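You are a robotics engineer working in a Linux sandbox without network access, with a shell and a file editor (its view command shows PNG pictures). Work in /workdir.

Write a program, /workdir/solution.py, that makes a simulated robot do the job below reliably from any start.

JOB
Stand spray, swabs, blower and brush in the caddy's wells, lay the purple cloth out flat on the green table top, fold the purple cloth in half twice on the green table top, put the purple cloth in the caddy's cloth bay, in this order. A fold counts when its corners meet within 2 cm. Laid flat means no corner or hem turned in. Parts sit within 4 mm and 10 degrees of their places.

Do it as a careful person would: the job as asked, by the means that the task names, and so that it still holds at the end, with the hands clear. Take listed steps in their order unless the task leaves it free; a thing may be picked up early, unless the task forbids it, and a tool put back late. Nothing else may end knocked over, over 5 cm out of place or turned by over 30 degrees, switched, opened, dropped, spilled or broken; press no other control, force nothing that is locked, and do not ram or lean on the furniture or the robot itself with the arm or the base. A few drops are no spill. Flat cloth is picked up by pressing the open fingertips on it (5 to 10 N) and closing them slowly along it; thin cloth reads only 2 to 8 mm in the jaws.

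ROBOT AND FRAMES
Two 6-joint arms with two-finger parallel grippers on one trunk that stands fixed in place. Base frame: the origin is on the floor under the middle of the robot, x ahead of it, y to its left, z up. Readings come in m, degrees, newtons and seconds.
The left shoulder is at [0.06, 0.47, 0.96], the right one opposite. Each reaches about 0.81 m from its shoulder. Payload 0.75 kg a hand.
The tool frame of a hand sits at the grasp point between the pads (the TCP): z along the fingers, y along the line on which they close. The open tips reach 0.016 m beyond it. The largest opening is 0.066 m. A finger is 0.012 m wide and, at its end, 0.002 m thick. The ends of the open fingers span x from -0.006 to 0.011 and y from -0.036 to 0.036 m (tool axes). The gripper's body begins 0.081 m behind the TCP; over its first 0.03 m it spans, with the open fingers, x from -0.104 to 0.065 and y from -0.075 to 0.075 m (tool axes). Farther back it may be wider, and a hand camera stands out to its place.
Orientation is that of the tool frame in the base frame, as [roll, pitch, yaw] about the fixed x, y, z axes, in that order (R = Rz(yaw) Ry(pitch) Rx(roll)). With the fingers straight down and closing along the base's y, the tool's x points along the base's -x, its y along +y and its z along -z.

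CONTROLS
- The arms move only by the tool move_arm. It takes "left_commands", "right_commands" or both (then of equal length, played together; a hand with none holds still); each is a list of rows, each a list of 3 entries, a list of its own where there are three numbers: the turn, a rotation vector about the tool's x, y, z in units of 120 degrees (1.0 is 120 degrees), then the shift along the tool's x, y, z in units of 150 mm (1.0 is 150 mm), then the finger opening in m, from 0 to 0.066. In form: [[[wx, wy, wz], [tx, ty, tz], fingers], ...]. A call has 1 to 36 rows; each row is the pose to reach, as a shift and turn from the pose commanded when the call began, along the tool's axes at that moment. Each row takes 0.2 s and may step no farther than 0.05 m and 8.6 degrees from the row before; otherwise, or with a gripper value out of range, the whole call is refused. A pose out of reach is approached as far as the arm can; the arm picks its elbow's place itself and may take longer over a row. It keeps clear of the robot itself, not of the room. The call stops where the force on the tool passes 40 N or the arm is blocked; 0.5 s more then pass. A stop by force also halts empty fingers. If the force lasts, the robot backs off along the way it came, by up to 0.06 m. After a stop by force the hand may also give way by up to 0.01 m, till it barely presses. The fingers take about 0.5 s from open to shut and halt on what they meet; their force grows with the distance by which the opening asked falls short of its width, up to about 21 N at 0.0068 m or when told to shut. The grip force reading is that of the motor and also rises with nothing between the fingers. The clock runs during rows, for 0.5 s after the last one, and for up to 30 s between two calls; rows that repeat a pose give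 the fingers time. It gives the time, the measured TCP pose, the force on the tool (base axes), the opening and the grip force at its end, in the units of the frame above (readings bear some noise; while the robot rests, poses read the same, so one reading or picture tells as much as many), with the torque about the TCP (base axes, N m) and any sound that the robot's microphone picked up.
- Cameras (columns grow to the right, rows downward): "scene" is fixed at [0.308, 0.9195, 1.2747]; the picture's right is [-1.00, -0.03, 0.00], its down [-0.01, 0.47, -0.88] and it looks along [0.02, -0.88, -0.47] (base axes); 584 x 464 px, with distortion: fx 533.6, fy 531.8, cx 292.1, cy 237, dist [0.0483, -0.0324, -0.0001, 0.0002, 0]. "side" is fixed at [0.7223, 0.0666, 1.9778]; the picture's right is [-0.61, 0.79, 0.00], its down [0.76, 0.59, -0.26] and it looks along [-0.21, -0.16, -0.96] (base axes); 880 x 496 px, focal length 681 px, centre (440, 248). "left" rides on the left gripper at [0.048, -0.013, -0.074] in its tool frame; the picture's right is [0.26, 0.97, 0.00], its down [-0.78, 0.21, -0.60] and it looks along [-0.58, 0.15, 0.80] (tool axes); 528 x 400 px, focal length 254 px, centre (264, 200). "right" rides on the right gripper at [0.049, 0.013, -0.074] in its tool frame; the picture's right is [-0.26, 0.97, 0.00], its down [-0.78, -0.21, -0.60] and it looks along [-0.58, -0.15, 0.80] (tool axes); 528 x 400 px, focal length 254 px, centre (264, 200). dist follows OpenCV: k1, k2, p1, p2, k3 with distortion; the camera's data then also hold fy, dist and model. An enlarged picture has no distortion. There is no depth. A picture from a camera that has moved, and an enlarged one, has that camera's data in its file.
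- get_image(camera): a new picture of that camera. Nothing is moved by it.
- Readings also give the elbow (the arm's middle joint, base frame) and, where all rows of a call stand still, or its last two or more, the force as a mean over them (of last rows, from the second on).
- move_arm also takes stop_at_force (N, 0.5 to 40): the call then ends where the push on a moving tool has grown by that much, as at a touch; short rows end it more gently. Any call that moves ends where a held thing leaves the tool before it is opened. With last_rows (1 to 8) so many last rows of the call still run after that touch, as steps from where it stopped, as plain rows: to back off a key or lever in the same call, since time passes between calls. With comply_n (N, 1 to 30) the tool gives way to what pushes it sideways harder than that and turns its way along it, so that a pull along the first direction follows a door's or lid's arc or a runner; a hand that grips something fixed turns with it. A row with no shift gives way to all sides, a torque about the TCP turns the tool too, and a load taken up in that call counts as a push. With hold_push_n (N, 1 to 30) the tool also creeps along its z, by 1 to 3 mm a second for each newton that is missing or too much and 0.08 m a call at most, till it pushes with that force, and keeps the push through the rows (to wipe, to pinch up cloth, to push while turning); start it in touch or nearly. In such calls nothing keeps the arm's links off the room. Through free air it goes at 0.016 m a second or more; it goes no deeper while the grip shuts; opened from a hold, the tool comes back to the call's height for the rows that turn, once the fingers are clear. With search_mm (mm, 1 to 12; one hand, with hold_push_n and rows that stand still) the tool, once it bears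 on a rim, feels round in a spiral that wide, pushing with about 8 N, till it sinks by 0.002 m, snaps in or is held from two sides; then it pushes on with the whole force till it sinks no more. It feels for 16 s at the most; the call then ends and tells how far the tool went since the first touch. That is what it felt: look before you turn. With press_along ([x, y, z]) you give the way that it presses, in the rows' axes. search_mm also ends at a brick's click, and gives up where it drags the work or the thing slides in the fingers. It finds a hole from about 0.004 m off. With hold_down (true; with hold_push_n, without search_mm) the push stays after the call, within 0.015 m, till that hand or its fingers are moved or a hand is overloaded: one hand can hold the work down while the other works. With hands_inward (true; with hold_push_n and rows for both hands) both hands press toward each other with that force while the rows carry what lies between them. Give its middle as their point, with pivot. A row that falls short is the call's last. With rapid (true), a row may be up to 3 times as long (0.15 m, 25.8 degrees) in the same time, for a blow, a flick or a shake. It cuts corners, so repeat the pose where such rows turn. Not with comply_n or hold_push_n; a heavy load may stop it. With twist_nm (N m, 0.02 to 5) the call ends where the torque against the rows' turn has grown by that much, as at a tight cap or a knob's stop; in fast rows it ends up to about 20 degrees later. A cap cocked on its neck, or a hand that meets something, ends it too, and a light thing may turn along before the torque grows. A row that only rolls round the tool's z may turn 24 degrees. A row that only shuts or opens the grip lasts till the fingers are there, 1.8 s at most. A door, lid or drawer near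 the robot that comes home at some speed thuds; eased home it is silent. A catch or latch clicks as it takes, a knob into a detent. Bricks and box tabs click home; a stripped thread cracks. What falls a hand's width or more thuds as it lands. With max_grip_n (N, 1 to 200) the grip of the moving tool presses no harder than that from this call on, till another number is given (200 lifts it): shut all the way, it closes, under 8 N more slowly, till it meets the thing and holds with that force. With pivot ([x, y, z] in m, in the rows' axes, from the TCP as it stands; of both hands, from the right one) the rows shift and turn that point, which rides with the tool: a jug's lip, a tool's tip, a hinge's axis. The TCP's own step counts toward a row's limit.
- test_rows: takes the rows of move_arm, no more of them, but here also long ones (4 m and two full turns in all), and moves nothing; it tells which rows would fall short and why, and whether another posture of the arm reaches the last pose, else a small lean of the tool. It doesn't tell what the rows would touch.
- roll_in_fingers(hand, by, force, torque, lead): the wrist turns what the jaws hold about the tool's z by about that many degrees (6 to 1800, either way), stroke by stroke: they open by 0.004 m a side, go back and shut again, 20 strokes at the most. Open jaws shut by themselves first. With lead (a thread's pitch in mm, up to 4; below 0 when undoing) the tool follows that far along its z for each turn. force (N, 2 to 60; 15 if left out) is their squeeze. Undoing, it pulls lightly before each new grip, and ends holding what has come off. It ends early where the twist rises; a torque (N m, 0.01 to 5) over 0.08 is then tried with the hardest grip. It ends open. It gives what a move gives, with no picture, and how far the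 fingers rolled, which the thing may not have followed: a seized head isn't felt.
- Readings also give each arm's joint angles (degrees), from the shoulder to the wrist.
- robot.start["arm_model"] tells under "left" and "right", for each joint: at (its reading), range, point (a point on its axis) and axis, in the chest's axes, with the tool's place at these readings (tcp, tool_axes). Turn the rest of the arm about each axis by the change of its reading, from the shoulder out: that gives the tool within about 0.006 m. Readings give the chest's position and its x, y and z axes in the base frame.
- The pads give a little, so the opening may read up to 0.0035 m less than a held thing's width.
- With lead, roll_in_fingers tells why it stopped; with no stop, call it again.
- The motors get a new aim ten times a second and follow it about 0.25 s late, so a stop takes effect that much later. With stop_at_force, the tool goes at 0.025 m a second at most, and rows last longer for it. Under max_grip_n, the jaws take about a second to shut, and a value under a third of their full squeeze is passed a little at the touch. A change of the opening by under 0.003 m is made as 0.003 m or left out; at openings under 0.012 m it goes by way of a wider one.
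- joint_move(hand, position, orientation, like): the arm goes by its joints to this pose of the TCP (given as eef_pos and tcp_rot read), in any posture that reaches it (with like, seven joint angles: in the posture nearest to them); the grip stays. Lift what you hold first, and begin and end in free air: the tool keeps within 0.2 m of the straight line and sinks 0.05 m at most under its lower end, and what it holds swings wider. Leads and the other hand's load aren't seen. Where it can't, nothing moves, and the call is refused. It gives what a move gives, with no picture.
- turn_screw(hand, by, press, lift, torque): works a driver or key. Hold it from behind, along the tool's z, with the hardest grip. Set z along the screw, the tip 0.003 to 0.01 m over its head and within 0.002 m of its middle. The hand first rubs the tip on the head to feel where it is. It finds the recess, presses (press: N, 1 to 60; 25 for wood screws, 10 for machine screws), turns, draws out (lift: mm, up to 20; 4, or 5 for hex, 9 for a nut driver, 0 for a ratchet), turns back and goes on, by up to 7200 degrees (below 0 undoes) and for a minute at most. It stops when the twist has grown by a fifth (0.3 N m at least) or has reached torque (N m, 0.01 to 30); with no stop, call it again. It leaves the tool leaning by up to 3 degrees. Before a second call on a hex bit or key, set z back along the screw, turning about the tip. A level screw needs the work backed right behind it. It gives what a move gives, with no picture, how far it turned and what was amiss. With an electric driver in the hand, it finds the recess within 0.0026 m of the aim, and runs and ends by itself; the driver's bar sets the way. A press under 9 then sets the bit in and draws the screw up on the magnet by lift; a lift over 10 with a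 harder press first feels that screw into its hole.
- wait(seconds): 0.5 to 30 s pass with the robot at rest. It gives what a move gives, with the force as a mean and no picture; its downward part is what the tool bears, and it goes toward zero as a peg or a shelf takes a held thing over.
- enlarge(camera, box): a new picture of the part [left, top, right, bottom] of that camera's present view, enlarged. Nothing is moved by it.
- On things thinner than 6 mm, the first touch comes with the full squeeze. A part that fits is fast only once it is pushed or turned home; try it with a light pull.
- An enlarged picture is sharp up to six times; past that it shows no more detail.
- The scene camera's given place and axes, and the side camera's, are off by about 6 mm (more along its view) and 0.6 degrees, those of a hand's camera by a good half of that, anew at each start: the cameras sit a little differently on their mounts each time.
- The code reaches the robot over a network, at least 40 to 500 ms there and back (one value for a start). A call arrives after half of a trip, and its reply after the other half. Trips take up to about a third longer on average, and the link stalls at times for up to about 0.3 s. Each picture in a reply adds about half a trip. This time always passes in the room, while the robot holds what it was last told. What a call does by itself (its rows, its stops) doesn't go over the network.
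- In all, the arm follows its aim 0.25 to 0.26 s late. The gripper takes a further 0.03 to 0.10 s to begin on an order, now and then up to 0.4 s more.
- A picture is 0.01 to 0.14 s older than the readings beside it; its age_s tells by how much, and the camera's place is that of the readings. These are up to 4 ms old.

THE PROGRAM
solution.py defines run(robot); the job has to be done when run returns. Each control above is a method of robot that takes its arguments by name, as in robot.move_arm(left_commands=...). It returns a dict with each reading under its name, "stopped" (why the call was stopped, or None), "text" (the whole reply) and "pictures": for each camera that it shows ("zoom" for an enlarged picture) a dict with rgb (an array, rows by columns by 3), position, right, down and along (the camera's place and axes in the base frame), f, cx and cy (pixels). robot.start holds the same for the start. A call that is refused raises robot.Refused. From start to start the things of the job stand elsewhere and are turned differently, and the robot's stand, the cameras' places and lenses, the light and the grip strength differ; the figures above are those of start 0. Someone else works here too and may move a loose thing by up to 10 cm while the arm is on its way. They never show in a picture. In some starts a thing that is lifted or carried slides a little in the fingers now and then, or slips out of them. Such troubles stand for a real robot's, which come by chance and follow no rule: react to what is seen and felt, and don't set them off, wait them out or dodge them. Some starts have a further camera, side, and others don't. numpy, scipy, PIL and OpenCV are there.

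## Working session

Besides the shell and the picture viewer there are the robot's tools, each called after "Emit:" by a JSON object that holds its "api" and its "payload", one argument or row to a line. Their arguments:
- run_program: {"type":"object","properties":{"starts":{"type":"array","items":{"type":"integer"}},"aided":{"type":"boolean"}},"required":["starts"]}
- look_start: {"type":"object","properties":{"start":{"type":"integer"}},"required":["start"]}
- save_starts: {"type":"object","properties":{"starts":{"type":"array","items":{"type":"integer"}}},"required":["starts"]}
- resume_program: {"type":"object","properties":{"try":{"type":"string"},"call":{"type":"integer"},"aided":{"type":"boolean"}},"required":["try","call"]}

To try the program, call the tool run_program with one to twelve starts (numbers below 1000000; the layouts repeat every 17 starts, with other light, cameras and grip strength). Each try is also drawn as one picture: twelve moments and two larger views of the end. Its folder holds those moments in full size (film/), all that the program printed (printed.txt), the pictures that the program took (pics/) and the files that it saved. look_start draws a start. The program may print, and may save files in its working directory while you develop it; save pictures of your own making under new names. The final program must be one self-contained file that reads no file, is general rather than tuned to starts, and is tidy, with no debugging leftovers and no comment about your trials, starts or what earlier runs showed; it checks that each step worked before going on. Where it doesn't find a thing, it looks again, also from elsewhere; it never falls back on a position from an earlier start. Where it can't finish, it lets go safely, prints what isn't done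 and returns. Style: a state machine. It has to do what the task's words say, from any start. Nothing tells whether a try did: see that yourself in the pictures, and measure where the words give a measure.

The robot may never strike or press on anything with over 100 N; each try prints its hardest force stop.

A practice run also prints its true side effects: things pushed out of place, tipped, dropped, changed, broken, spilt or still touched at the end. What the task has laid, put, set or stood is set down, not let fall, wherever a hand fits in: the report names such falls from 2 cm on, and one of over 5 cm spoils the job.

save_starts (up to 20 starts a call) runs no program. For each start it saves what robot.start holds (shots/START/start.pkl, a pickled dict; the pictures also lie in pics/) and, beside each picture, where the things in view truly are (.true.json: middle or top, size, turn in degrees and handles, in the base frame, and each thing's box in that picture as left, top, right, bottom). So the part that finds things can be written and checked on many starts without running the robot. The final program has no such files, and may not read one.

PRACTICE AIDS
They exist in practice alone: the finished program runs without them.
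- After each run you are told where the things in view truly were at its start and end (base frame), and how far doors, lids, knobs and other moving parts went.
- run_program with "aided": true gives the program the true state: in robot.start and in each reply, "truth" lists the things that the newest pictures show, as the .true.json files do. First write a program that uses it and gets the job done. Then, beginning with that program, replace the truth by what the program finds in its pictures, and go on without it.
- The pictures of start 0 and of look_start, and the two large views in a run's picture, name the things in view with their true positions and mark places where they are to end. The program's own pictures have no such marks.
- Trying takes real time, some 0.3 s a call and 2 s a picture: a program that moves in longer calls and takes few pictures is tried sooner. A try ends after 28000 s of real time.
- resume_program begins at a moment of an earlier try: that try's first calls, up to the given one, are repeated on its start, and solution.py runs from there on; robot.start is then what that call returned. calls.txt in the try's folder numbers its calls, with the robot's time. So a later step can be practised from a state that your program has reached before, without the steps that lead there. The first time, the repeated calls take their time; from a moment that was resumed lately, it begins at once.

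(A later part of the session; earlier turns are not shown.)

```bash
cd /workdir && cat src/e_clothsight.py src/f_cloth.py
```

```text
# ------------------------------------------------------------------ seeing the cloth

CLOTH_Z = TABLE_Z + 0.002
CLOTH_SIDE = 0.31


def purpleness(view):
    """Near 1 on the cloth, 0 off it, passing through one half at its edge."""
    r, g, b, _ = shares(view.rgb * (view.balance / view.balance.mean()), 0.6)
    near = ndimage.binary_dilation(ndimage.binary_opening((b - g > 0.05) & (r - g > 0.015)), iterations=4)
    return np.clip(0.5 + ((r + b) / 2 - g - 0.01) / 0.08, 0, 1) * near


class Corner:
    """A point of the cloth's outline that sticks out."""

    def __init__(self, tip, inward, angle, quality):
        self.tip, self.inward, self.angle, self.quality = tip, inward, angle, quality

    @property
    def hems(self):
        return [direction(heading(self.inward) + side) for side in (-45, 45)]


class Footprint:
    """Where the cloth lies: the part of a level plane that no view shows bare."""

    def __init__(self, views, middle, half, cell=0.001, z=CLOTH_Z):
        self.views, self.cell, self.origin, self.z = views, cell, np.asarray(middle)[:2] - half, z
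        steps = np.arange(int(2 * half / cell)) * cell
        grid = np.stack(np.broadcast_arrays(self.origin[0] + steps[None], self.origin[1] + steps[:, None], z), -1)
        self.layers = np.array([view.sample(purpleness(view), grid) for view in views])
        self.seen = np.array([view.sample(~view.hidden, grid) > 0.99 for view in views])
        self.pictures = [view.sample(view.rgb, grid) for view in views]
        self.known = self.seen.any(0)
        level = np.where(self.seen, self.layers, 1).min(0) * self.known
        labels, count = ndimage.label(ndimage.binary_closing(level > 0.5, iterations=2))
        sizes = np.bincount(labels.ravel())[1:]
        self.mask = ndimage.binary_fill_holes(labels == 1 + sizes.argmax()) if count else labels > 0
        self.area = self.mask.sum() * cell ** 2
        self.found = self.area > 3e-4
        if self.found:
            contour = max(cv2.findContours(np.uint8(self.mask), cv2.RETR_EXTERNAL, cv2.CHAIN_APPROX_NONE)[0], key=len)
            self.outline = self.evenly(self.origin + contour[:, 0] * cell)
            self.middle = self.origin + np.array(ndimage.center_of_mass(self.mask))[::-1] * cell

    def registered_views(self):
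        """The views, each shifted by the few millimetres that make it agree with the others on a flat outline."""
        widths, seen = self.margins
        shared = seen.all(0)
        if shared.mean() < 0.5:
            return self.views
        views = []
        for view, own in zip(self.views, widths[:, shared] - widths[:, shared].mean(0)):
            shift = least_squares(lambda d: self.normals[shared] @ d - own, [0, 0], loss="cauchy", f_scale=0.001).x
            views.append(view.placed(view.pose.shifted(at(-np.clip(shift, -0.005, 0.005), 0))))
        return views

    @staticmethod
    def evenly(points):
        """The closed line again, counter-clockwise, with a point every millimetre."""
        points = ndimage.gaussian_filter1d(points, 1.0, axis=0, mode="wrap")
        if cv2.contourArea(np.float32(points), True) < 0:
            points = points[::-1]
        points = np.r_[points, points[:1]]
        length = np.r_[0, np.cumsum(np.linalg.norm(np.diff(points, axis=0), axis=1))]
        marks = np.arange(0, length[-1], 0.001)
        return np.c_[np.interp(marks, length, points[:, 0]), np.interp(marks, length, points[:, 1])]

    def read(self, image, points):
        cells = (np.asarray(points, float) - self.origin) / self.cell
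        return ndimage.map_coordinates(np.asarray(image, np.float32), [cells[..., 1], cells[..., 0]], order=1)

    @property
    def whole(self):
        """Whether the outline runs everywhere against something that was seen."""
        return self.read(ndimage.binary_erosion(self.known, iterations=3), self.outline).mean() > 0.995

    def normals(self):
        along = np.roll(self.outline, -5, 0) - np.roll(self.outline, 5, 0)
        return np.c_[along[:, 1], -along[:, 0]] / np.maximum(np.linalg.norm(along, axis=1, keepdims=True), 1e-9)

    def margins(self):
        """For each view and each point of the outline: how far out the cloth shows, and whether that was seen."""
        strips = self.outline[:, None] + np.arange(-0.003, 0.015, 0.001)[:, None] * self.normals[:, None]
        return (np.array([self.read(layer, strips).sum(1) * 0.001 for layer in self.layers]),
                np.array([self.read(seen, strips).min(1) > 0.5 for seen in self.seen]))

    def blur(self):
        """For each point of the outline, how far the views disagree on it. They agree only at the table's level."""
        widths, seen = self.margins
        spread = np.where(seen, widths, 0).max(0) - np.where(seen, widths, 1).min(0)
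        return ndimage.median_filter(np.maximum(spread, 0), 9, mode="wrap")

    def inside(self, point, depth):
        """The place nearest to a point that lies so deep within the outline, or as deep as any."""
        depths = ndimage.distance_transform_edt(self.mask) * self.cell
        places = self.origin + np.argwhere(depths >= min(depth, 0.8 * depths.max()))[:, ::-1] * self.cell
        return places[np.linalg.norm(places - point, axis=1).argmin()]

    def index(self, point):
        return int(np.linalg.norm(self.outline - point, axis=1).argmin())

    def stretch_between(self, a, b):
        """The indices of the outline from a to b, counter-clockwise."""
        first, count = self.index(a), len(self.outline)
        return (first + np.arange((self.index(b) - first) % count + 1)) % count

    def extreme(self, way):
        """The point that sticks out farthest in a direction, as a corner."""
        tip = self.outline[(self.outline @ way).argmax()]
        match = min(self.corners, key=lambda corner: norm(corner.tip - tip), default=None)
        if match and norm(match.tip - tip) < 0.02:
            return match
        i = self.index(tip)
        return Corner(tip, unit(self.outline.take([i - 30, i + 30], 0, mode="wrap").mean(0) - tip), 140, 0.0)

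    def corners(self, leg=22):
        """The points that stick out, the likeliest true corner first."""
        line, count = self.outline, len(self.outline)
        before, after = line - np.roll(line, 12, 0), np.roll(line, -12, 0) - line
        bend = np.arctan2(before[:, 0] * after[:, 1] - before[:, 1] * after[:, 0], (before * after).sum(1))
        peaks = np.nonzero((bend > 0.7) & (bend == ndimage.maximum_filter1d(bend, 21, mode="wrap")))[0]
        corners = []
        for i in peaks:
            sides, crooked = [], 0.0
            for sign in (-1, 1):
                points = line[(i + sign * np.arange(4, leg + 1)) % count]
                way = np.linalg.svd(points - points.mean(0))[2][0]
                way *= np.sign(way @ (points[-1] - points[0]))
                crooked = max(crooked, np.std((points - points.mean(0)) @ [way[1], -way[0]]))
                sides.append((points.mean(0), way))
            (p, a), (q, b) = sides
            angle = np.degrees(np.arccos(np.clip(a @ b, -1, 1)))
            if not 30 < angle < 140:
                continue
            tip, inward = p + a * np.linalg.solve(np.c_[a, -b], q - p)[0], unit(a + b)
            blunt = np.linalg.norm(line - tip, axis=1).min()
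            corner = Corner(tip, inward, angle, 0.0)
            corner.blunt, corner.crooked = blunt, crooked
            corner.raised, corner.uneven = self.raised(tip, a, b), self.uneven(tip, a, b)
            corner.quality = float(np.exp(-0.5 * (((angle - 90) / 12) ** 2 + (max(blunt - 0.002, 0) / 0.002) ** 2
                                                  + (crooked / 0.0012) ** 2 + (corner.raised / 0.004) ** 2
                                                  + (corner.uneven / 0.08) ** 2)))
            corners.append(corner)
        return sorted(corners, key=lambda c: -c.quality)

    def raised(self, tip, a, b):
        """How much the views disagree about a corner's two edges: they agree only at the table's level."""
        worst = 0.0
        for along, other in ((a, b), (b, a)):
            out = -unit(other - along * (other @ along))
            strip = tip + np.arange(0.002, 0.02, 0.002)[:, None, None] * along + np.arange(-0.003, 0.015, 0.001)[:, None] * out
            widths = [self.read(layer, strip).sum(1).mean() * 0.001
                      for layer, seen in zip(self.layers, self.seen) if self.read(seen, strip).min() > 0.5]
            if widths:
                worst = max(worst, np.ptp(widths))
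        return worst

    def uneven(self, tip, a, b):
        """How much the shade varies within a corner; a single flat layer is evenly lit."""
        u, v = np.meshgrid(*[np.arange(0.004, 0.024, 0.001)] * 2)
        patch = tip + u[..., None] * a + v[..., None] * b
        shades = [self.read(cv2.GaussianBlur(picture[..., 1], (0, 0), 1.0), patch)
                  for picture, seen in zip(self.pictures, self.seen) if self.read(seen, patch).min() > 0.5]
        return float(np.median([s.std() / (s.mean() + 5) for s in shades])) if shades else 0.1


class Sheet:
    """The four-sided shape of cloth that lies open or folded. Its corners run counter-clockwise."""

    def __init__(self, cloth):
        angle = cv2.minAreaRect(np.float32(cloth.outline))[2]
        lines = [self.hem(cloth, angle + 90 * k) for k in range(4)]
        self.corners = np.array([np.linalg.solve([a[0], b[0]], [a[1], b[1]]) for a, b in zip(lines[-1:] + lines, lines)])
        self.sides = np.linalg.norm(np.roll(self.corners, -1, 0) - self.corners, axis=1)
        self.fill = cloth.area / cv2.contourArea(np.float32(self.corners))
        self.outline, self.normals = cloth.outline, cloth.normals
        # how much is missing at each corner, and how far it stands up
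        self.lacks = np.array([((cloth.outline - tip) @ unit(self.middle - tip)).min() for tip in self.corners])
        self.raised = np.array([np.sort(cloth.blur.take(cloth.index(tip) + np.arange(-25, 26), mode="wrap"))[-18]
                                for tip in self.corners])

    @staticmethod
    def hem(cloth, facing):
        """The straight side that faces about this way: its outward normal, and its offset along that."""
        points = cloth.outline[cloth.normals @ direction(facing) > 0.8]
        if len(points) < 20:
            return direction(facing), (cloth.outline @ direction(facing)).max()
        normals = direction(facing + np.arange(-12, 12.1, 0.5)).T
        offsets = normals @ points.T
        marks = offsets.max(1)[:, None] - np.arange(0, 0.03, 0.001)
        beyond = offsets[:, None] - marks[..., None]
        support = np.exp(-0.5 * (beyond / 0.002) ** 2).sum(2) - (beyond > 0.005).sum(2)
        i, j = np.unravel_index(support.argmax(), support.shape)
        return normals[i], marks[i, j] + np.mean(beyond[i, j][abs(beyond[i, j]) < 0.004])

    @property
    def middle(self):
        return self.corners.mean(0)

    @property
    def open(self):
        """Whether it is spread to about its full size, though corners may be turned in."""
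        return self.sides.min() > 0.9 * CLOTH_SIDE and self.fill > 0.92 and self.lacks.max() < 0.055

    @property
    def flat(self):
        return self.sides.min() > 0.95 * CLOTH_SIDE and self.fill > 0.97 and self.lacks.max() < 0.0085

    def folded(self, times):
        """Whether it has the size of the cloth folded in half so often; layers that don't meet make it larger."""
        sizes = np.sort([self.sides[::2].mean(), self.sides[1::2].mean()])
        excess = sizes - CLOTH_SIDE * np.array([0.5, 1 / times])
        return self.fill > 0.9 and excess.min() > -0.025 and excess.max() < 0.025

    def side_facing(self, way):
        """The number of the side that faces most this way. Side k runs from corner k to the next."""
        return int(np.argmax([unit(self.on_side(k) - self.middle) @ way for k in range(4)]))

    def on_side(self, k, share=0.5):
        return self.corners[k % 4] + share * (self.corners[(k + 1) % 4] - self.corners[k % 4])

    def moved_onto(self, cloth, by, edge):
        """The same shape after a slide of about `by`, fitted to as much of it as lies beyond the table's edge."""
        def placed(x, points):
            return self.middle + by + x[:2] + (points - self.middle) @ spin(x[2] * 200)[:2, :2].T

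        keep = np.nonzero(self.outline[:, 0] + by[0] > edge + 0.03)[0][::4]
        depth = (ndimage.distance_transform_edt(cloth.mask) - ndimage.distance_transform_edt(~cloth.mask)) * cloth.cell
        x = np.zeros(3)
        for scale in (0.01, 0.002):
            x = least_squares(lambda x: cloth.read(depth, placed(x, self.outline[keep])), x, loss="cauchy",
                              f_scale=scale, diff_step=None, jac="3-point", x_scale=0.01).x
        other = copy.copy(self)
        other.corners, other.outline = placed(x, self.corners), placed(x, self.outline)
        other.misfit = np.percentile(abs(cloth.read(depth, other.outline[keep])), 85)
        return other
# ------------------------------------------------------------------ handling the cloth

class ClothHands:
    """What the hands can do with cloth: look at it, pinch, drag, smooth and carry it."""

    GAP = 0.04      # the opening with which cloth is pinched
    LEANS = (0, 10, -10, 20, -20, 30, -30, 37, 43)
    WAYS = np.array([unit(at(direction(a), z)) for a in range(0, 360, 15) for z in (-0.7, 0.0, 0.7)])

    def __init__(self, site):
        self.site, self.rig, self.arms = site, site.rig, site.arms
        self.middle = None      # where the cloth was last

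    # ---- looking

    def overhead(self, hand, target, aside, height):
        """A pose from which the hand's camera looks down on the target between the open fingers."""
        arm = self.arms[hand]
        line = arm.mount.R @ unit([0, 0.2, 1])
        for h in np.arange(height, 0.2, -0.04):
            eye = at(target + aside * h, TABLE_Z + h)
            for yaw in (150, 120, 90, -90, -120, -150, 0):
                R = hand_axes(arm.bearing(eye) + yaw)
                R = swing(R @ line, at(target, TABLE_Z) - eye) @ R
                pose = Pose(eye - R @ arm.mount.p, R)
                if self.site.allows(hand, pose):
                    return pose
        return None

    def locate(self, hand):
        """A rough footprint from one picture: from over the cloth's last place, else from anywhere."""
        table = self.site.table
        centre = (table.low + table.high) / 2
        places = [centre + (0, dy) for dy in (-0.14, -0.32, 0.05, 0.25)]
        for place in places if self.middle is None else [self.middle] + places:
            for _ in range(3):
                pose = self.overhead(hand, place, np.array([-0.35, 0.0]), 0.5)
                if pose is None:
                    break
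                self.site.travel(hand, pose, opening=OPEN)
                rough = Footprint([self.site.look(hand)], place, 0.42, cell=0.003)
                if not rough.found:
                    break
                if norm(rough.middle - place) < 0.07:
                    return rough
                place = rough.middle
        raise Trouble("the cloth is not to be seen")

    def scan(self, flat=False, hand="right", z=CLOTH_Z):
        """The cloth's footprint, from three sides."""
        self.site.use(hand)
        rough = self.locate(hand)
        rim = rough.outline[::20] + 0.025 * rough.normals[::20]
        rim = np.c_[rim, np.full(len(rim), CLOTH_Z)]
        reach = np.linalg.norm(rim[:, :2] - rough.middle, axis=1).max()
        views = [self.site.look(hand, rim)]
        for side in (300, 60):
            pose = self.overhead(hand, rough.middle, 0.27 * direction(side) - (0.06, 0), np.clip(2.2 * reach, 0.36, 0.5))
            if pose:
                self.site.travel(hand, pose)
                views.append(self.site.look(hand, rim))
        cloth = Footprint(views, rough.middle, reach + 0.02, z=z)
        if not cloth.found:
            raise Trouble("the cloth is not to be seen")
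        if flat or cloth.area > 0.6 * CLOTH_SIDE ** 2:
            cloth = Footprint(cloth.registered_views(), rough.middle, reach + 0.02, z=z)
        DEV.scanned(self.site, cloth, views)  # DEV
        self.middle = cloth.middle
        return cloth

    # ---- poses

    def clear(self, pose, opening):
        """Whether the hand keeps off the caddy and the things, and its body off the table."""
        skin = hand_skin(opening)
        points, body = pose.point(skin), skin[:, 2] < -0.05
        solids = [self.site.caddy, *self.site.things.values()]
        return (points[body, 2].min() > TABLE_Z + 0.012 and all(solid.gap(points[body]) > 0.008 for solid in solids)
                and all(solid.gap(points) > 0.003 for solid in solids))

    def apart(self, *poses):
        """Whether the two hands, in these poses, keep off each other and off each other's forearm."""
        skins = [pose.point(hand_skin(self.GAP)) for pose in poses]
        if ((skins[1] @ self.WAYS.T).min(0) - (skins[0] @ self.WAYS.T).max(0)).max() < 0.012:
            return False
        for arm, pose, skin in zip(self.arms.values(), poses, skins[::-1]):
            q = arm.solve(pose)
            joints = arm.chain(arm.q if q is None else q)[1]
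            if np.linalg.norm(np.linspace(joints[2], joints[4], 12)[:, None] - skin, axis=2).min() < 0.06:
                return False
        return True

    def can_press(self, hand, places, axes, gap=GAP):
        """Whether both fingertips can be pressed on the table at all of these places."""
        poses = [tip_pose(at(place, TABLE_Z + 0.005), axes) for place in places]
        return all(self.site.table.inset(pose.tip + np.outer((-gap, gap), axes[:, 1]) / 2).min() > 0.008
                   and self.clear(pose, gap)
                   and self.site.allows(hand, pose.shifted(-0.013 * UP), pose.shifted(0.04 * UP), opening=gap, margin=1.5)
                   for pose in poses)

    def levels(self, hand, places, yaw, gap=GAP):
        """The axes of this yaw with which the hand can press on the places, the steepest first."""
        return (R for R in (hand_axes(yaw, lean) for lean in self.LEANS) if self.can_press(hand, places, R, gap))

    def level(self, hand, places, *yaws, gap=GAP):
        """The first of the `levels` for any of these yaws, or None."""
        return next((R for yaw in yaws for R in self.levels(hand, places, yaw, gap)), None)

    def level_like(self, hand, places, axes, gap=GAP):
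        """The axes nearest to the given ones with which the hand can press on the places, or None."""
        yaw = lean_and_yaw(axes)[1]
        options = [hand_axes(yaw + by, lean) for by in (-24, -12, 0, 12, 24) for lean in self.LEANS]
        options.sort(key=lambda R: norm(R[:, 2] - axes[:, 2]) ** 2 + 3 * norm(R[:, 1] - axes[:, 1]) ** 2)
        return next((R for R in options if self.can_press(hand, places, R, gap)), None)

    def aloft(self, hand, tip, axes):
        """The pose with the shut fingers at a point, leaning from these axes and raised no more than is needed."""
        arm = self.arms[hand]
        way = at(direction(arm.bearing(tip) - 90), 0)
        leaning = [turn(np.radians(lean) * way) @ axes for lean in sorted(range(-32, 81, 4), key=abs)]
        leaning = [R for R in leaning if R[2, 2] < -0.15]
        poses = (tip_pose(tip + by * UP, R) for by in np.arange(0, 0.06, 0.006) for R in leaning)
        pose = next((pose for pose in poses if arm.spans(pose) and self.clear(pose, 0.0)
                     and self.site.allows(hand, pose, opening=0.0, margin=1.5)), None)
        return pose or arm.drawn_in(tip_pose(tip + max(TABLE_Z + 0.12 - tip[2], 0) * UP, leaning[-1]))

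    def both_aloft(self, tips, axes):
        way = at(direction(heading(tips[1] - tips[0]) - 90), 0)
        for tilt in np.radians(np.arange(0, 41, 5)):
            poses = [self.aloft(hand, tip, turn(side * tilt * way) @ R)
                     for hand, tip, R, side in zip(HANDS, tips, axes, (1, -1))]
            if self.apart(*poses):
                break
        return poses

    def pinches(self, hand, corner, yaw, leeway=90):
        """Ways to pinch a corner with about this yaw or its opposite, the best first: (cost, pose on the table)."""
        options = []
        for d in range(-180, 180, 15):
            x, y = direction(yaw + d), direction(yaw + d + 90)
            place = corner.tip + sum(hem * (0.005 + (self.GAP / 2 + 0.002) * abs(y @ hem) + 0.006 * abs(x @ hem))
                                     for hem in corner.hems)
            wrist = wrap(yaw + d - self.arms[hand].bearing(place))
            if abs(wrap(d, 180)) <= leeway:
                options.append(((wrap(d, 180) / 25) ** 2 + (wrist / 120) ** 2, yaw + d, place))
        for cost, way, place in sorted(options, key=lambda option: option[0]):
            for R in self.levels(hand, [place], way):
                yield cost + (1 - R[2, 2] ** 2) * 2, tip_pose(at(place, TABLE_Z), R)

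    # ---- one hand

    def pressing(self, hand, rows, push):
        """Plays rows of (level shift, opening) while the fingertips press on the table."""
        arm = self.arms[hand]
        stopped = self.rig.send({hand: [(arm.aim.shifted(at(shift, 0)), opening) for shift, opening in rows]},
                                hold_push_n=push, press_along=(-UP @ arm.aim.R).tolist())
        if stopped:
            raise Trouble(f"the {hand} hand was stopped on the cloth ({stopped})")

    def touch(self, hand, pose, opening, push):
        arm, low = self.arms[hand], pose.shifted(0.009 * UP)
        self.site.travel(hand, low.shifted(0.04 * UP), opening=opening, height=TABLE_Z + 0.1)
        arm.aim = arm.read
        self.site.move(hand, low, step=0.02)
        self.rig.settle(hand, low, tries=1)
        self.pressing(hand, [((0, 0), opening)] * 6, push)

    def rise(self, hand, by):
        arm = self.arms[hand]
        self.rig.go(hand, arm.drawn_in(self.rig.aimed(hand).shifted(by * UP)), step=0.025)
        arm.aim = arm.read

    def holds(self, hand):
        return self.arms[hand].opening == 0 and self.arms[hand].width > 0.0012

    def pinch(self, hand, pose, inward, gap=GAP, push=8):
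        """Pinches up the cloth at a pose on the table; if that fails, a little farther in."""
        for deeper in (0.0, 0.004, 0.012):
            self.touch(hand, pose.shifted(at(deeper * inward, 0)), gap, push)
            self.pressing(hand, [((0, 0), opening) for opening in np.linspace(gap, 0, round(gap / 0.013) + 1)[1:]], push)
            self.rise(hand, 0.04)
            DEV.show("   pinch", hand, pose.tip[:2].round(3), "yaw %.0f lean %.0f" % (lean_and_yaw(pose.R)[1], np.degrees(norm(lean_and_yaw(pose.R)[0]))), self.arms[hand].width)  # DEV
            if self.holds(hand):
                return
        raise Trouble(f"the {hand} hand got no hold of the cloth")

    def unpinch(self, hand, still=(0, 0), gap=GAP):
        """Lets go while pressing, which spreads the pleat again. The jaw toward `still` stays in place."""
        jaw = self.arms[hand].pose.R[:2, 1]
        away = -jaw * np.clip(2 * jaw @ still, -1, 1)
        self.pressing(hand, [((0, 0), 0.0)] * 6, 6)
        self.pressing(hand, [(away * w / 2, w) for w in np.minimum(np.arange(0.014, gap + 0.02, 0.01), gap + 0.004)], 6)
        self.rise(hand, 0.07)

    def release(self, *hands):
        """Opens the fingers just a little, so that they push no cloth aside, and raises them."""
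        self.rig.set_fingers(dict.fromkeys(hands, 0.02), rows=2)
        self.rig.follow({hand: [self.arms[hand].drawn_in(self.rig.aimed(hand).shifted(0.08 * UP))] for hand in hands},
                        step=0.025)

    def pressable(self, places, yaws, gap):
        """A hand that can press on these places, and its axes; the right one if it can."""
        for hand in HANDS[::-1]:
            ordered = sorted(yaws, key=lambda yaw: abs(wrap(yaw - self.arms[hand].bearing(places[0]))))
            R = self.level(hand, places, *ordered, gap=gap)
            if R is not None:
                return hand, R
        return None

    def slide(self, hand, by):
        """Slides the cloth on which the hand presses, and lifts the hand."""
        arm = self.arms[hand]
        goal = arm.pose.tip[:2] + by
        for _ in range(2):
            rest = goal - arm.pose.tip[:2]
            count = min(int(norm(rest) / 0.012) + 1, 36)
            if norm(rest) > 0.004:
                self.pressing(hand, [(rest * (i + 1) / count, arm.opening) for i in range(count)], 3)
        self.rise(hand, 0.06)

    def drag(self, start, by):
        """Presses on a spot of the cloth and slides it over the table, as far as one hand gets."""
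        for share in (1, 0.7, 0.4):
            found = self.pressable([start, start + share * by], range(0, 360, 30), self.GAP)
            if found:
                self.site.use(found[0])
                self.touch(found[0], tip_pose(at(start, TABLE_Z), found[1]), self.GAP, 3)
                self.slide(found[0], share * by)
                self.middle = self.middle + share * by
                return
        raise Trouble("no hand gets to that part of the cloth")

    def smooth(self, place, outward):
        """One fingertip pins the cloth at a place while the other sweeps outward just over it. Returns whether it could."""
        for way in heading(outward) + np.array([0, 20, -20, 40, -40]):
            out = direction(way)
            found = self.pressable([place + OPEN / 2 * out], (way + 90, way - 90), OPEN)
            if found and self.can_press(found[0], [place], found[1], 0.0):
                hand, R = found[0], turn(np.radians(3) * np.cross(at(out, 0), UP)) @ found[1]
                self.site.use(hand)
                self.touch(hand, tip_pose(at(place, TABLE_Z), R), 0.0, 4)
                self.pressing(hand, [(out * w / 2, w) for w in np.r_[np.linspace(0, OPEN, 9)[1:], OPEN]], 4)
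                self.rise(hand, 0.06)
                return True
        return False

    # ---- both hands

    def together(self, pairs, step=0.03, **options):
        """Takes both hands, with the cloth, through pairs of poses."""
        stopped = self.rig.follow({hand: [pair[i] for pair in pairs] for i, hand in enumerate(HANDS)}, step, **options)
        if stopped or not all(map(self.holds, HANDS)):
            raise Trouble(f"the cloth was not carried to the end ({stopped or 'it slipped out'})")

    def make_way(self):
        """Takes the right hand to where it waits for the left one to take hold."""
        tip = at((self.site.table.low[0] + 0.13, self.site.caddy.pose.p[1] - 0.55), TABLE_Z + 0.25)
        self.site.travel("right", self.aloft("right", tip, hand_axes(0)))

    def span(self):
        return norm(self.arms["left"].pose.tip - self.arms["right"].pose.tip)

    def stretch(self):
        """Draws the right hand away from the left until the cloth between them is taut. Returns their distance."""
        arm = self.arms["right"]
        for _ in range(7):
            was, away = self.span(), unit(arm.pose.tip - self.arms["left"].pose.tip)
            self.rig.send({"right": [(arm.aim, 0.0)] * 14}, hold_push_n=2, press_along=(away @ arm.aim.R).tolist())
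            if self.span() < was + 0.02:
                break
        DEV.show("   stretch %.3f %.3f" % (was, self.span()))  # DEV
        for arm in self.arms.values():
            arm.aim = arm.read
        return self.span()
```

```bash
cd /workdir && cat src/g_spread.py src/h_fold.py
```

```text
# ------------------------------------------------------------------ laying the cloth out flat

class Spreader:
    """Opens the cloth: hangs it from two corners and draws it onto the table over the near edge."""

    def __init__(self, hands):
        self.hands, self.site, self.arms = hands, hands.site, hands.arms
        self.smoothed = []      # the corners that were smoothed since the cloth was laid: (place, what it lacked)
        self.tried = []         # the pairs of places at which the cloth could not be lifted

    @property
    def edge(self):
        return self.site.table.low[0] + 0.007

    @property
    def brink(self):
        """The x at which the cloth hangs before it is drawn onto the table."""
        return max(self.edge - 0.035, Site.STAND_X + 0.035)

    @property
    def wall(self):
        """The y at which the caddy begins."""
        return self.site.caddy.pose.point(np.r_[Caddy.HALF, 0] * [[1, -1, 0], [-1, -1, 0]])[:, 1].min()

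    @property
    def lane(self):
        """The y along which the left hand draws the cloth, past the caddy."""
        return self.wall - 0.046

    def choose_pairs(self, cloth):
        """Pairs of points of the outline, for the left and the right hand; the likeliest ends of one hem first."""
        points = [corner for corner in cloth.corners if corner.quality > 0.1]
        for way in range(0, 360, 20):
            corner = cloth.extreme(direction(way))
            if all(norm(corner.tip - other.tip) > 0.02 for other in points):
                points.append(corner)
        hull = cloth.outline[::10]
        longest = np.linalg.norm(hull[:, None] - hull, axis=2).max()
        shoulder, options = self.arms["left"].shoulder[:2], []
        for left, right in itertools.permutations(points, 2):
            length, line = norm(left.tip - right.tip), heading(right.tip - left.tip)
            if not 0.085 < length < CLOTH_SIDE + 0.04 or abs(wrap(line + 65)) > 105:
                continue
            between = min(cloth.stretch_between(left.tip, right.tip), cloth.stretch_between(right.tip, left.tip), key=len)
            hem = np.sum(cloth.blur[between] < 0.003) * 0.001 if len(between) < 350 else 0.0
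            score = 1.5 * (left.quality + right.quality) + (hem / CLOTH_SIDE) ** 2 + 3 * min(length, 0.15)
            score += sum(norm(corner.tip - cloth.middle) for corner in (left, right)) / longest
            score -= 2.5 * (length > 0.82 * longest and hem < 0.7 * length)
            score -= 0.8 * ((cloth.middle - left.tip) @ direction(line + 90) > 0)
            score -= 4 * max(norm(left.tip - shoulder) - 0.66, 0)
            score -= 2 * sum(norm(left.tip - a) + norm(right.tip - b) < 0.04 for a, b in self.tried)
            options.append((score, left, right))
        return [option[1:] for option in sorted(options, key=lambda option: -option[0])]

    def plan_pinches(self, left, right):
        """For each hand a pose to take its corner in, and how it turns to bring the hem in line; or None."""
        line, choices = unit(right.tip - left.tip), []
        for hand, corner in zip(HANDS, (left, right)):
            hem = max((side * hem for hem in corner.hems for side in (-1, 1)), key=lambda hem: hem @ line)
            way = heading(hem if corner.quality > 0.3 else line)
            by = wrap(-90 - way)
            options = itertools.islice(self.hands.pinches(hand, corner, way, 45), 24)
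            turns = ((cost, pose, self.turn_for(hand, pose, by)) for cost, pose in options)
            choices.append([option for option in turns if option[2] is not None])
        pairs = sorted(itertools.product(*choices), key=lambda pair: pair[0][0] + pair[1][0])
        return next(((a[1:], b[1:]) for a, b in pairs[:150] if self.hands.apart(a[1].shifted(0.04 * UP), b[1])), None)

    def turn_for(self, hand, pose, by):
        """The turn of about `by` that the wrist can make on the way to where the cloth is laid, or None."""
        arm, yaw = self.arms[hand], lean_and_yaw(pose.R)[1]
        yaw = arm.bearing(pose.tip) + wrap(yaw - arm.bearing(pose.tip))
        end = np.clip(yaw + by, *((-84, -40) if hand == "left" else (-110, 130)))
        return end - yaw if abs(end - yaw - by) < 50 else None

    def shift_for(self, cloth, places):
        """The slide that keeps the cloth on the free table and brings two of its places within the hands' reach."""
        shifts = np.stack(np.meshgrid(*[np.arange(-0.4, 0.4, 0.005)] * 2), -1).reshape(-1, 2)
        low, high = cloth.outline.min(0) + shifts, cloth.outline.max(0) + shifts
        cost = 0.05 * np.linalg.norm(shifts, axis=1)
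        cost += 10 * (np.maximum(max(self.edge, Site.STAND_X + 0.03) + 0.012 - low[:, 0], 0)
                      + np.maximum(high[:, 1] - self.lane - 0.015, 0))
        for hand, place in zip(HANDS, places):
            cost += 10 * np.maximum(np.linalg.norm(place + shifts - self.arms[hand].shoulder[:2], axis=1) - 0.56, 0) ** 2
        return shifts[cost.argmin()]

    def shift(self, cloth, by):
        """Slides the whole cloth, by a spot ahead of its middle."""
        ahead = 0.55 * ((cloth.outline - cloth.middle) @ unit(by)).max()
        self.hands.drag(cloth.inside(cloth.middle + ahead * unit(by), 0.025), by)

    def hang(self, corners, plan):
        """Lifts the cloth by two corners and stretches it. Returns the hands' axes and their distance."""
        hands = self.hands
        hands.make_way()
        for hand, corner, (pose, _) in zip(HANDS, corners, plan):
            hands.pinch(hand, pose, corner.inward)
        a, b = (self.arms[hand].pose.tip[:2] for hand in HANDS)
        goal, by, way = np.array([self.edge + 0.1, self.lane]), wrap(-90 - heading(b - a)), []
        for share, height in ((0.05, 0.1), (0.3, 0.2), (0.65, 0.29), (1, 0.34)):
            tip = at(a + share * (goal - a), TABLE_Z + height)
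            line = at(direction(heading(b - a) + share * by), 0) * min(norm(b - a), 0.26)
            axes = [spin(share * own) @ steeper(pose.R, 45 - 25 * share) for pose, own in plan]
            way.append(hands.both_aloft((tip, tip + line), axes))
        hands.together(way)
        return axes, hands.stretch() - 0.004

    def lay(self, axes, span, overturned):
        """Draws the hanging cloth onto the table, away from the robot; the table's edge opens what is curled under."""
        hands, edge, brink = self.hands, self.edge, self.brink
        if brink < edge:
            way, far = [(brink, 0.34), (brink, 0.2), (brink, 0.06), (edge + 0.02, 0.04), (edge + 0.1, 0.03)], edge + 0.3
        else:
            way = [(brink + x, height) for x, height in ((0, 0.34), (0, 0.3), (0.05, 0.22), (0.13, 0.13), (0.22, 0.05))]
            far = brink + 0.29

        def places(x):
            return [np.array([x, self.lane - aside]) for aside in (0, span)]

        for x in np.arange(far, way[-1][0], -0.012):
            level = [hands.level_like(hand, [place, place + (0.02, 0)], R) for hand, place, R in zip(HANDS, places(x), axes)]
            if all(R is not None for R in level):
                end = [tip_pose(at(place, TABLE_Z + 0.012), R) for place, R in zip(places(x), level)]
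                break
        else:
            x, overturned = way[-1][0] + 0.04, True
            end = hands.both_aloft([at(place, TABLE_Z + 0.016) for place in places(x)], axes)
        DEV.snap("hang", "scene")  # DEV
        hands.together([hands.both_aloft([at(place, TABLE_Z + height) for place in places(mark)], axes)
                        for mark, height in way] + [[pose.shifted(0.012 * UP) for pose in end], end])
        DEV.snap("laid"); DEV.show("   laid", overturned, "short %.3f" % (far - x), "t", DEV.time)  # DEV

        def let_go(hand):
            return hands.release(hand) if overturned else hands.unpinch(hand, (-1, 0))

        # The left arm may be too short to draw all of the cloth onto the table; then the right does the rest.
        let_go("right")
        middle, rest = np.mean(places(x - 0.02), 0), np.array([far - x, 0])
        R = hands.level("right", [middle, middle + rest], 0, 15, 30) if far - x > 0.01 else None
        if R is not None:
            hands.touch("right", tip_pose(at(middle, TABLE_Z), R), hands.GAP, 3)
        let_go("left")
        if R is not None:
            hands.slide("right", rest)
        hands.middle = np.mean(places(far - 0.13), 0)

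    def open_out(self, cloth):
        """One step toward an open cloth: slides it within reach, or hangs and lays it."""
        over = self.edge + 0.004 - cloth.outline[:, 0].min()
        if over > 0:
            self.shift(cloth, np.array([min(over + 0.03, 0.1), 0]))
            return
        for left, right in self.choose_pairs(cloth)[:8]:
            plan = self.plan_pinches(left, right)
            DEV.show("   pair", DEV.which(self.site, left), DEV.which(self.site, right), plan is not None)  # DEV
            if plan:
                overturned = (cloth.middle - left.tip) @ direction(heading(right.tip - left.tip) + 90) > 0
                self.tried.append((left.tip, right.tip))
                self.lay(*self.hang((left, right), plan), overturned)
                self.tried, self.smoothed = [], []
                return
            by = self.shift_for(cloth, (left.tip, right.tip))
            if norm(by) > 0.025:
                DEV.show("   shift", by)  # DEV
                self.shift(cloth, by)
                return
        raise Trouble("no two corners of the cloth can be taken")

    def rough_corners(self, sheet):
        """The corners that are turned in or stand up, and that smoothing has not yet failed to help."""
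        rough = []
        for k, tip in enumerate(sheet.corners if sheet.open else []):
            before = [lack for way, lack in self.smoothed if way @ unit(tip - sheet.middle) > 0.8]
            helped = not before or len(before) < 3 and sheet.lacks[k] < before[-1] - 0.004
            if helped and (sheet.lacks[k] > 0.0065 or sheet.raised[k] > 0.004):
                rough.append(k)
        return rough

    def smooth(self, cloth, sheet):
        """Sweeps the rough corners outward, from behind where their tips lie if they are turned in."""
        done, corners = False, self.rough_corners(sheet)
        for k in corners:
            out, first = unit(sheet.corners[k] - sheet.middle), max(2 * sheet.lacks[k] + 0.018, 0.045)
            if self.hands.smooth(sheet.corners[k] - first * out, out):
                DEV.show("   smoothed", k, "%.3f" % first)  # DEV
                if first > 0.062:
                    self.hands.smooth(sheet.corners[k] - 0.048 * out, out)
                self.smoothed.append((out, sheet.lacks[k]))
                done = True
        if not done and sheet.outline[:, 1].max() > self.wall - 0.09:
            self.shift(cloth, np.array([0, self.wall - 0.11 - sheet.outline[:, 1].max()]))
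        elif not done:
            self.smoothed += [(unit(sheet.corners[k] - sheet.middle), 0.0) for k in corners]

    def put_down(self):
        """Lets go of the cloth, wherever the hands are; a hand that holds it aloft first lays it on the table."""
        hands = self.hands
        aloft = [hand for hand, arm in self.arms.items()
                 if hands.holds(hand) and (arm.pose.tip[2] > TABLE_Z + 0.06 or arm.pose.tip[0] < self.edge + 0.08)]
        for hand, arm in self.arms.items():
            arm.aim = arm.read
            if hand not in aloft[-1:] and (arm.opening < 0.02 or arm.pose.tip[2] < TABLE_Z + 0.1):
                hands.release(hand)
        for hand in aloft[-1:]:
            pose, y = self.arms[hand].pose, self.lane - (0.05 if hand == "left" else 0.15)
            self.site.use(hand)
            way = ((pose.tip, 0.34), ((self.edge + 0.06, y), 0.34), ((self.edge + 0.16, y), 0.12), ((self.edge + 0.22, y), 0.025))
            self.site.move(hand, *[hands.aloft(hand, at(place, TABLE_Z + height), steeper(pose.R, 10)) for place, height in way])
            hands.release(hand)
            hands.middle = np.array([self.edge + 0.15, y])
# ------------------------------------------------------------------ folding the cloth

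class Folder:
    """Folds the cloth: lifts it by its middle line, so that the halves hang alike, and draws it onto the table."""

    WIDE = 0.064        # the opening with which two layers are pinched
    AROUND = 0.05       # the opening with which a folded edge is taken
    HIGH = 0.17         # how high the hands hold a hanging half
    DESCENT = ((0.18, 0.16), (0.15, 0.125), (0.1, 0.08), (0.04, 0.035), (0.0, 0.014))   # way left, and height

    def __init__(self, spreader):
        self.spreader, self.hands, self.site, self.arms = spreader, spreader.hands, spreader.site, spreader.arms

    # ---- where to take hold

    def grips(self, places, gap, turning=0, tilt=0):
        """For each hand a pose on the table, with the jaws across the line between the places; or None."""
        line, choices = heading(places[1] - places[0]), []
        for hand, place in zip(HANDS, places):
            wrists = {yaw: wrap(yaw - self.arms[hand].bearing(place)) for yaw in (line, line + 180)}
            options = [((wrist / 300) ** 2 + (lean / 60) ** 2, turn(at(np.radians(tilt) * direction(line), 0)) @ hand_axes(yaw, lean))
                       for yaw, wrist in wrists.items() if max(abs(wrist), abs(wrist + turning)) < 145
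                       for lean in self.hands.LEANS]
            choices.append([(cost, tip_pose(at(place, TABLE_Z), R)) for cost, R in options
                            if self.hands.can_press(hand, [place], R, gap)])
            if not choices[-1]:
                return None
        pairs = sorted(itertools.product(*choices), key=lambda pair: pair[0][0] + pair[1][0])
        return next(((a, b) for (_, a), (_, b) in pairs if self.hands.apart(a, b.shifted(0.02 * UP))), None)

    @staticmethod
    def across(sheet, side, insets):
        """Two places on the line from the middle of a side to the middle of the opposite one."""
        a, b = sheet.on_side(side), sheet.on_side(side + 2)
        return np.array([a + insets[0] * unit(b - a), b + insets[1] * unit(a - b)])

    def first_grips(self, sheet, shift=0):
        for side in sheet.side_facing(direction(100)), sheet.side_facing(direction(190)):
            places = self.across(sheet, side, (0.016, 0.016)) + shift
            poses = self.grips(places, self.hands.GAP, wrap(-heading(places[1] - places[0])))
            if poses:
                return poses
        return None

    def second_grips(self, sheet, shift=0):
        return self.grips(self.across(sheet, sheet.side_facing(direction(90)), (0.02, 0.024)) + shift, self.WIDE)

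    def last_grips(self, sheet, shift=0):
        """Around the far edge, the closed one: one fingertip just beyond it and a little lower."""
        side = sheet.side_facing(direction(0))
        a, b = sheet.on_side(side, 0.85), sheet.on_side(side, 0.15)
        inward = (self.AROUND / 2 - 0.008) * direction(heading(b - a) - 90)
        return self.grips(np.array([a, b]) + inward + shift, self.AROUND, tilt=-7)

    def slide_for(self, sheet, grips):
        """The slide that brings the grips within reach; it takes the cloth over the table's edge only if it must."""
        spreader = self.spreader
        for overhang, gap in itertools.product((-0.01, 0.01, 0.025, 0.045), (0.026, 0.016, 0.04)):
            x = max(spreader.edge - overhang, Site.STAND_X + 0.03) - sheet.outline[:, 0].min()
            beside = sheet.outline[:, 0] + x > self.site.caddy.pose.p[0] - Caddy.HALF[0] - 0.015
            by = np.array([x, spreader.wall - gap - sheet.outline[beside, 1].max()])
            if all(grips(sheet, by + slack) for slack in ((0, 0), (0.004, -0.004), (0, 0.003))):
                return by
        raise Trouble("the hands cannot both get to the cloth")

    def within_reach(self, sheet, grips):
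        """The poses in which to take hold, after sliding the cloth nearer if need be."""
        for _ in range(3):
            poses = grips(sheet)
            if poses:
                return poses
            by = self.slide_for(sheet, grips)
            ahead = min(0.4 * ((sheet.outline - sheet.middle) @ unit(by)).max(), 0.06)
            self.hands.drag(sheet.middle + ahead * unit(by), by)
            sheet = sheet.moved_onto(self.hands.scan(flat=True), by, self.spreader.edge)
            DEV.show("   nearer", by, "misfit %.4f" % sheet.misfit)  # DEV
            if sheet.misfit > 0.008:
                break
        raise Trouble("the cloth could not be slid within reach")

    # ---- drawing it down

    def carry(self, marks, most=45):
        """Takes what both hands hold through marks of (the left hand's place, the heading of their line, height)."""
        a, b = (self.arms[hand].pose.tip[:2] for hand in HANDS)
        axes, span = [steeper(self.arms[hand].pose.R, most) for hand in HANDS], norm(b - a) + 0.004
        marks = [(a, heading(b - a), 0.08), (a, heading(b - a), self.HIGH)] + marks
        way = [self.hands.both_aloft([at(place + aside * direction(line), TABLE_Z + height) for aside in (0, span)],
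                                     [spin(line - heading(b - a)) @ R for R in axes]) for place, line, height in marks]
        DEV.way(self, way)  # DEV
        self.hands.together(way[:2])
        DEV.snap("up", "scene"); DEV.show("   widths", [a.width for a in self.arms.values()])  # DEV
        self.hands.together(way[2:])
        DEV.snap("down")  # DEV
        self.hands.release(*HANDS)

    def over_edge(self, y):
        """Marks that let the folded cloth hang before the table and start to draw it over the near edge."""
        edge, brink = self.spreader.edge, self.spreader.brink
        if brink < edge:
            way = ((brink, self.HIGH), (brink, 0.07), (edge + 0.02, 0.05), (edge + 0.07, 0.045))
        else:
            way = ((brink, self.HIGH), (brink, 0.15), (brink + 0.03, 0.11), (brink + 0.075, 0.07))
        return [(np.array([x, y]), -90, height) for x, height in way]

    # ---- the steps

    def fold_once(self, sheet):
        """Leaves a strip that runs away from the robot, its closed edge toward the caddy."""
        hands, poses = self.hands, self.within_reach(sheet, self.first_grips)
        along = unit(poses[1].tip - poses[0].tip)[:2]
        hands.make_way()
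        for hand, pose, inward in zip(HANDS, poses, (along, -along)):
            hands.pinch(hand, pose, inward)
        a, b = (self.arms[hand].pose.tip[:2] for hand in HANDS)
        goal = np.array([max(self.spreader.edge, Site.STAND_X + 0.07) + 0.03, self.spreader.lane])
        start, line = goal - (0, self.DESCENT[0][0]), heading(b - a)
        self.carry([(a + share * (start - a), line * (1 - share), self.HIGH) for share in (0.25, 0.5, 0.75, 1)]
                   + [(goal - (0, left), 0, height) for left, height in self.DESCENT], most=10)
        hands.middle = goal + (0.14, -0.06)

    def pinch_both_layers(self, pose, inward):
        """Pinches the strip at its open edge. The jaws' width tells whether they have both layers, and neatly."""
        for deeper in (0.0, 0.008, -0.004):
            self.hands.pinch("right", pose.shifted(at(deeper * inward, 0)), inward, self.WIDE)
            if 0.0021 < self.arms["right"].width < 0.005:
                return
            self.hands.unpinch("right", gap=self.WIDE)
        raise Trouble("the two layers of the cloth could not be pinched together")

    def fold_again(self, sheet):
        """Leaves a square by the near edge, its newly closed edge on the far side."""
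        hands, (left, right) = self.hands, self.within_reach(sheet, self.second_grips)
        along = unit(right.tip - left.tip)[:2]
        self.site.use("right")
        self.pinch_both_layers(right, -along)
        hands.pinch("left", left, along, self.WIDE)
        lane = self.spreader.lane
        marks = self.over_edge(lane)
        end = marks[-1][0] + (0.07 if self.spreader.brink < self.spreader.edge else 0.11, 0)
        self.carry(marks + [(end - (0.03, 0), -90, 0.03), (end, -90, 0.014)])
        hands.middle = end - (0.05, 0.055)

    def stow(self, sheet):
        """Takes the folded cloth by its closed edge and draws it over the caddy's rim into the bay."""
        hands, poses = self.hands, self.within_reach(sheet, self.last_grips)
        self.site.use("right")
        for hand, pose in zip(HANDS[::-1], poses[::-1]):
            hands.pinch(hand, pose, unit(sheet.middle - pose.tip[:2]), self.AROUND, push=4)
        caddy, aside = self.site.caddy, Caddy.BAY[1] + hands.span() / 2
        way = [(caddy.pose.point([x, aside, 0])[:2], np.degrees(caddy.place[2]) - 90, height)
               for x, height in ((-0.095, 0.06), (-0.02, 0.05), (0.03, 0.035), (0.052, 0.024))]
        self.carry(self.over_edge(way[0][0][1])[:-1] + way, most=10)
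        hands.middle = caddy.pose.point([*Caddy.BAY, 0])[:2]
```

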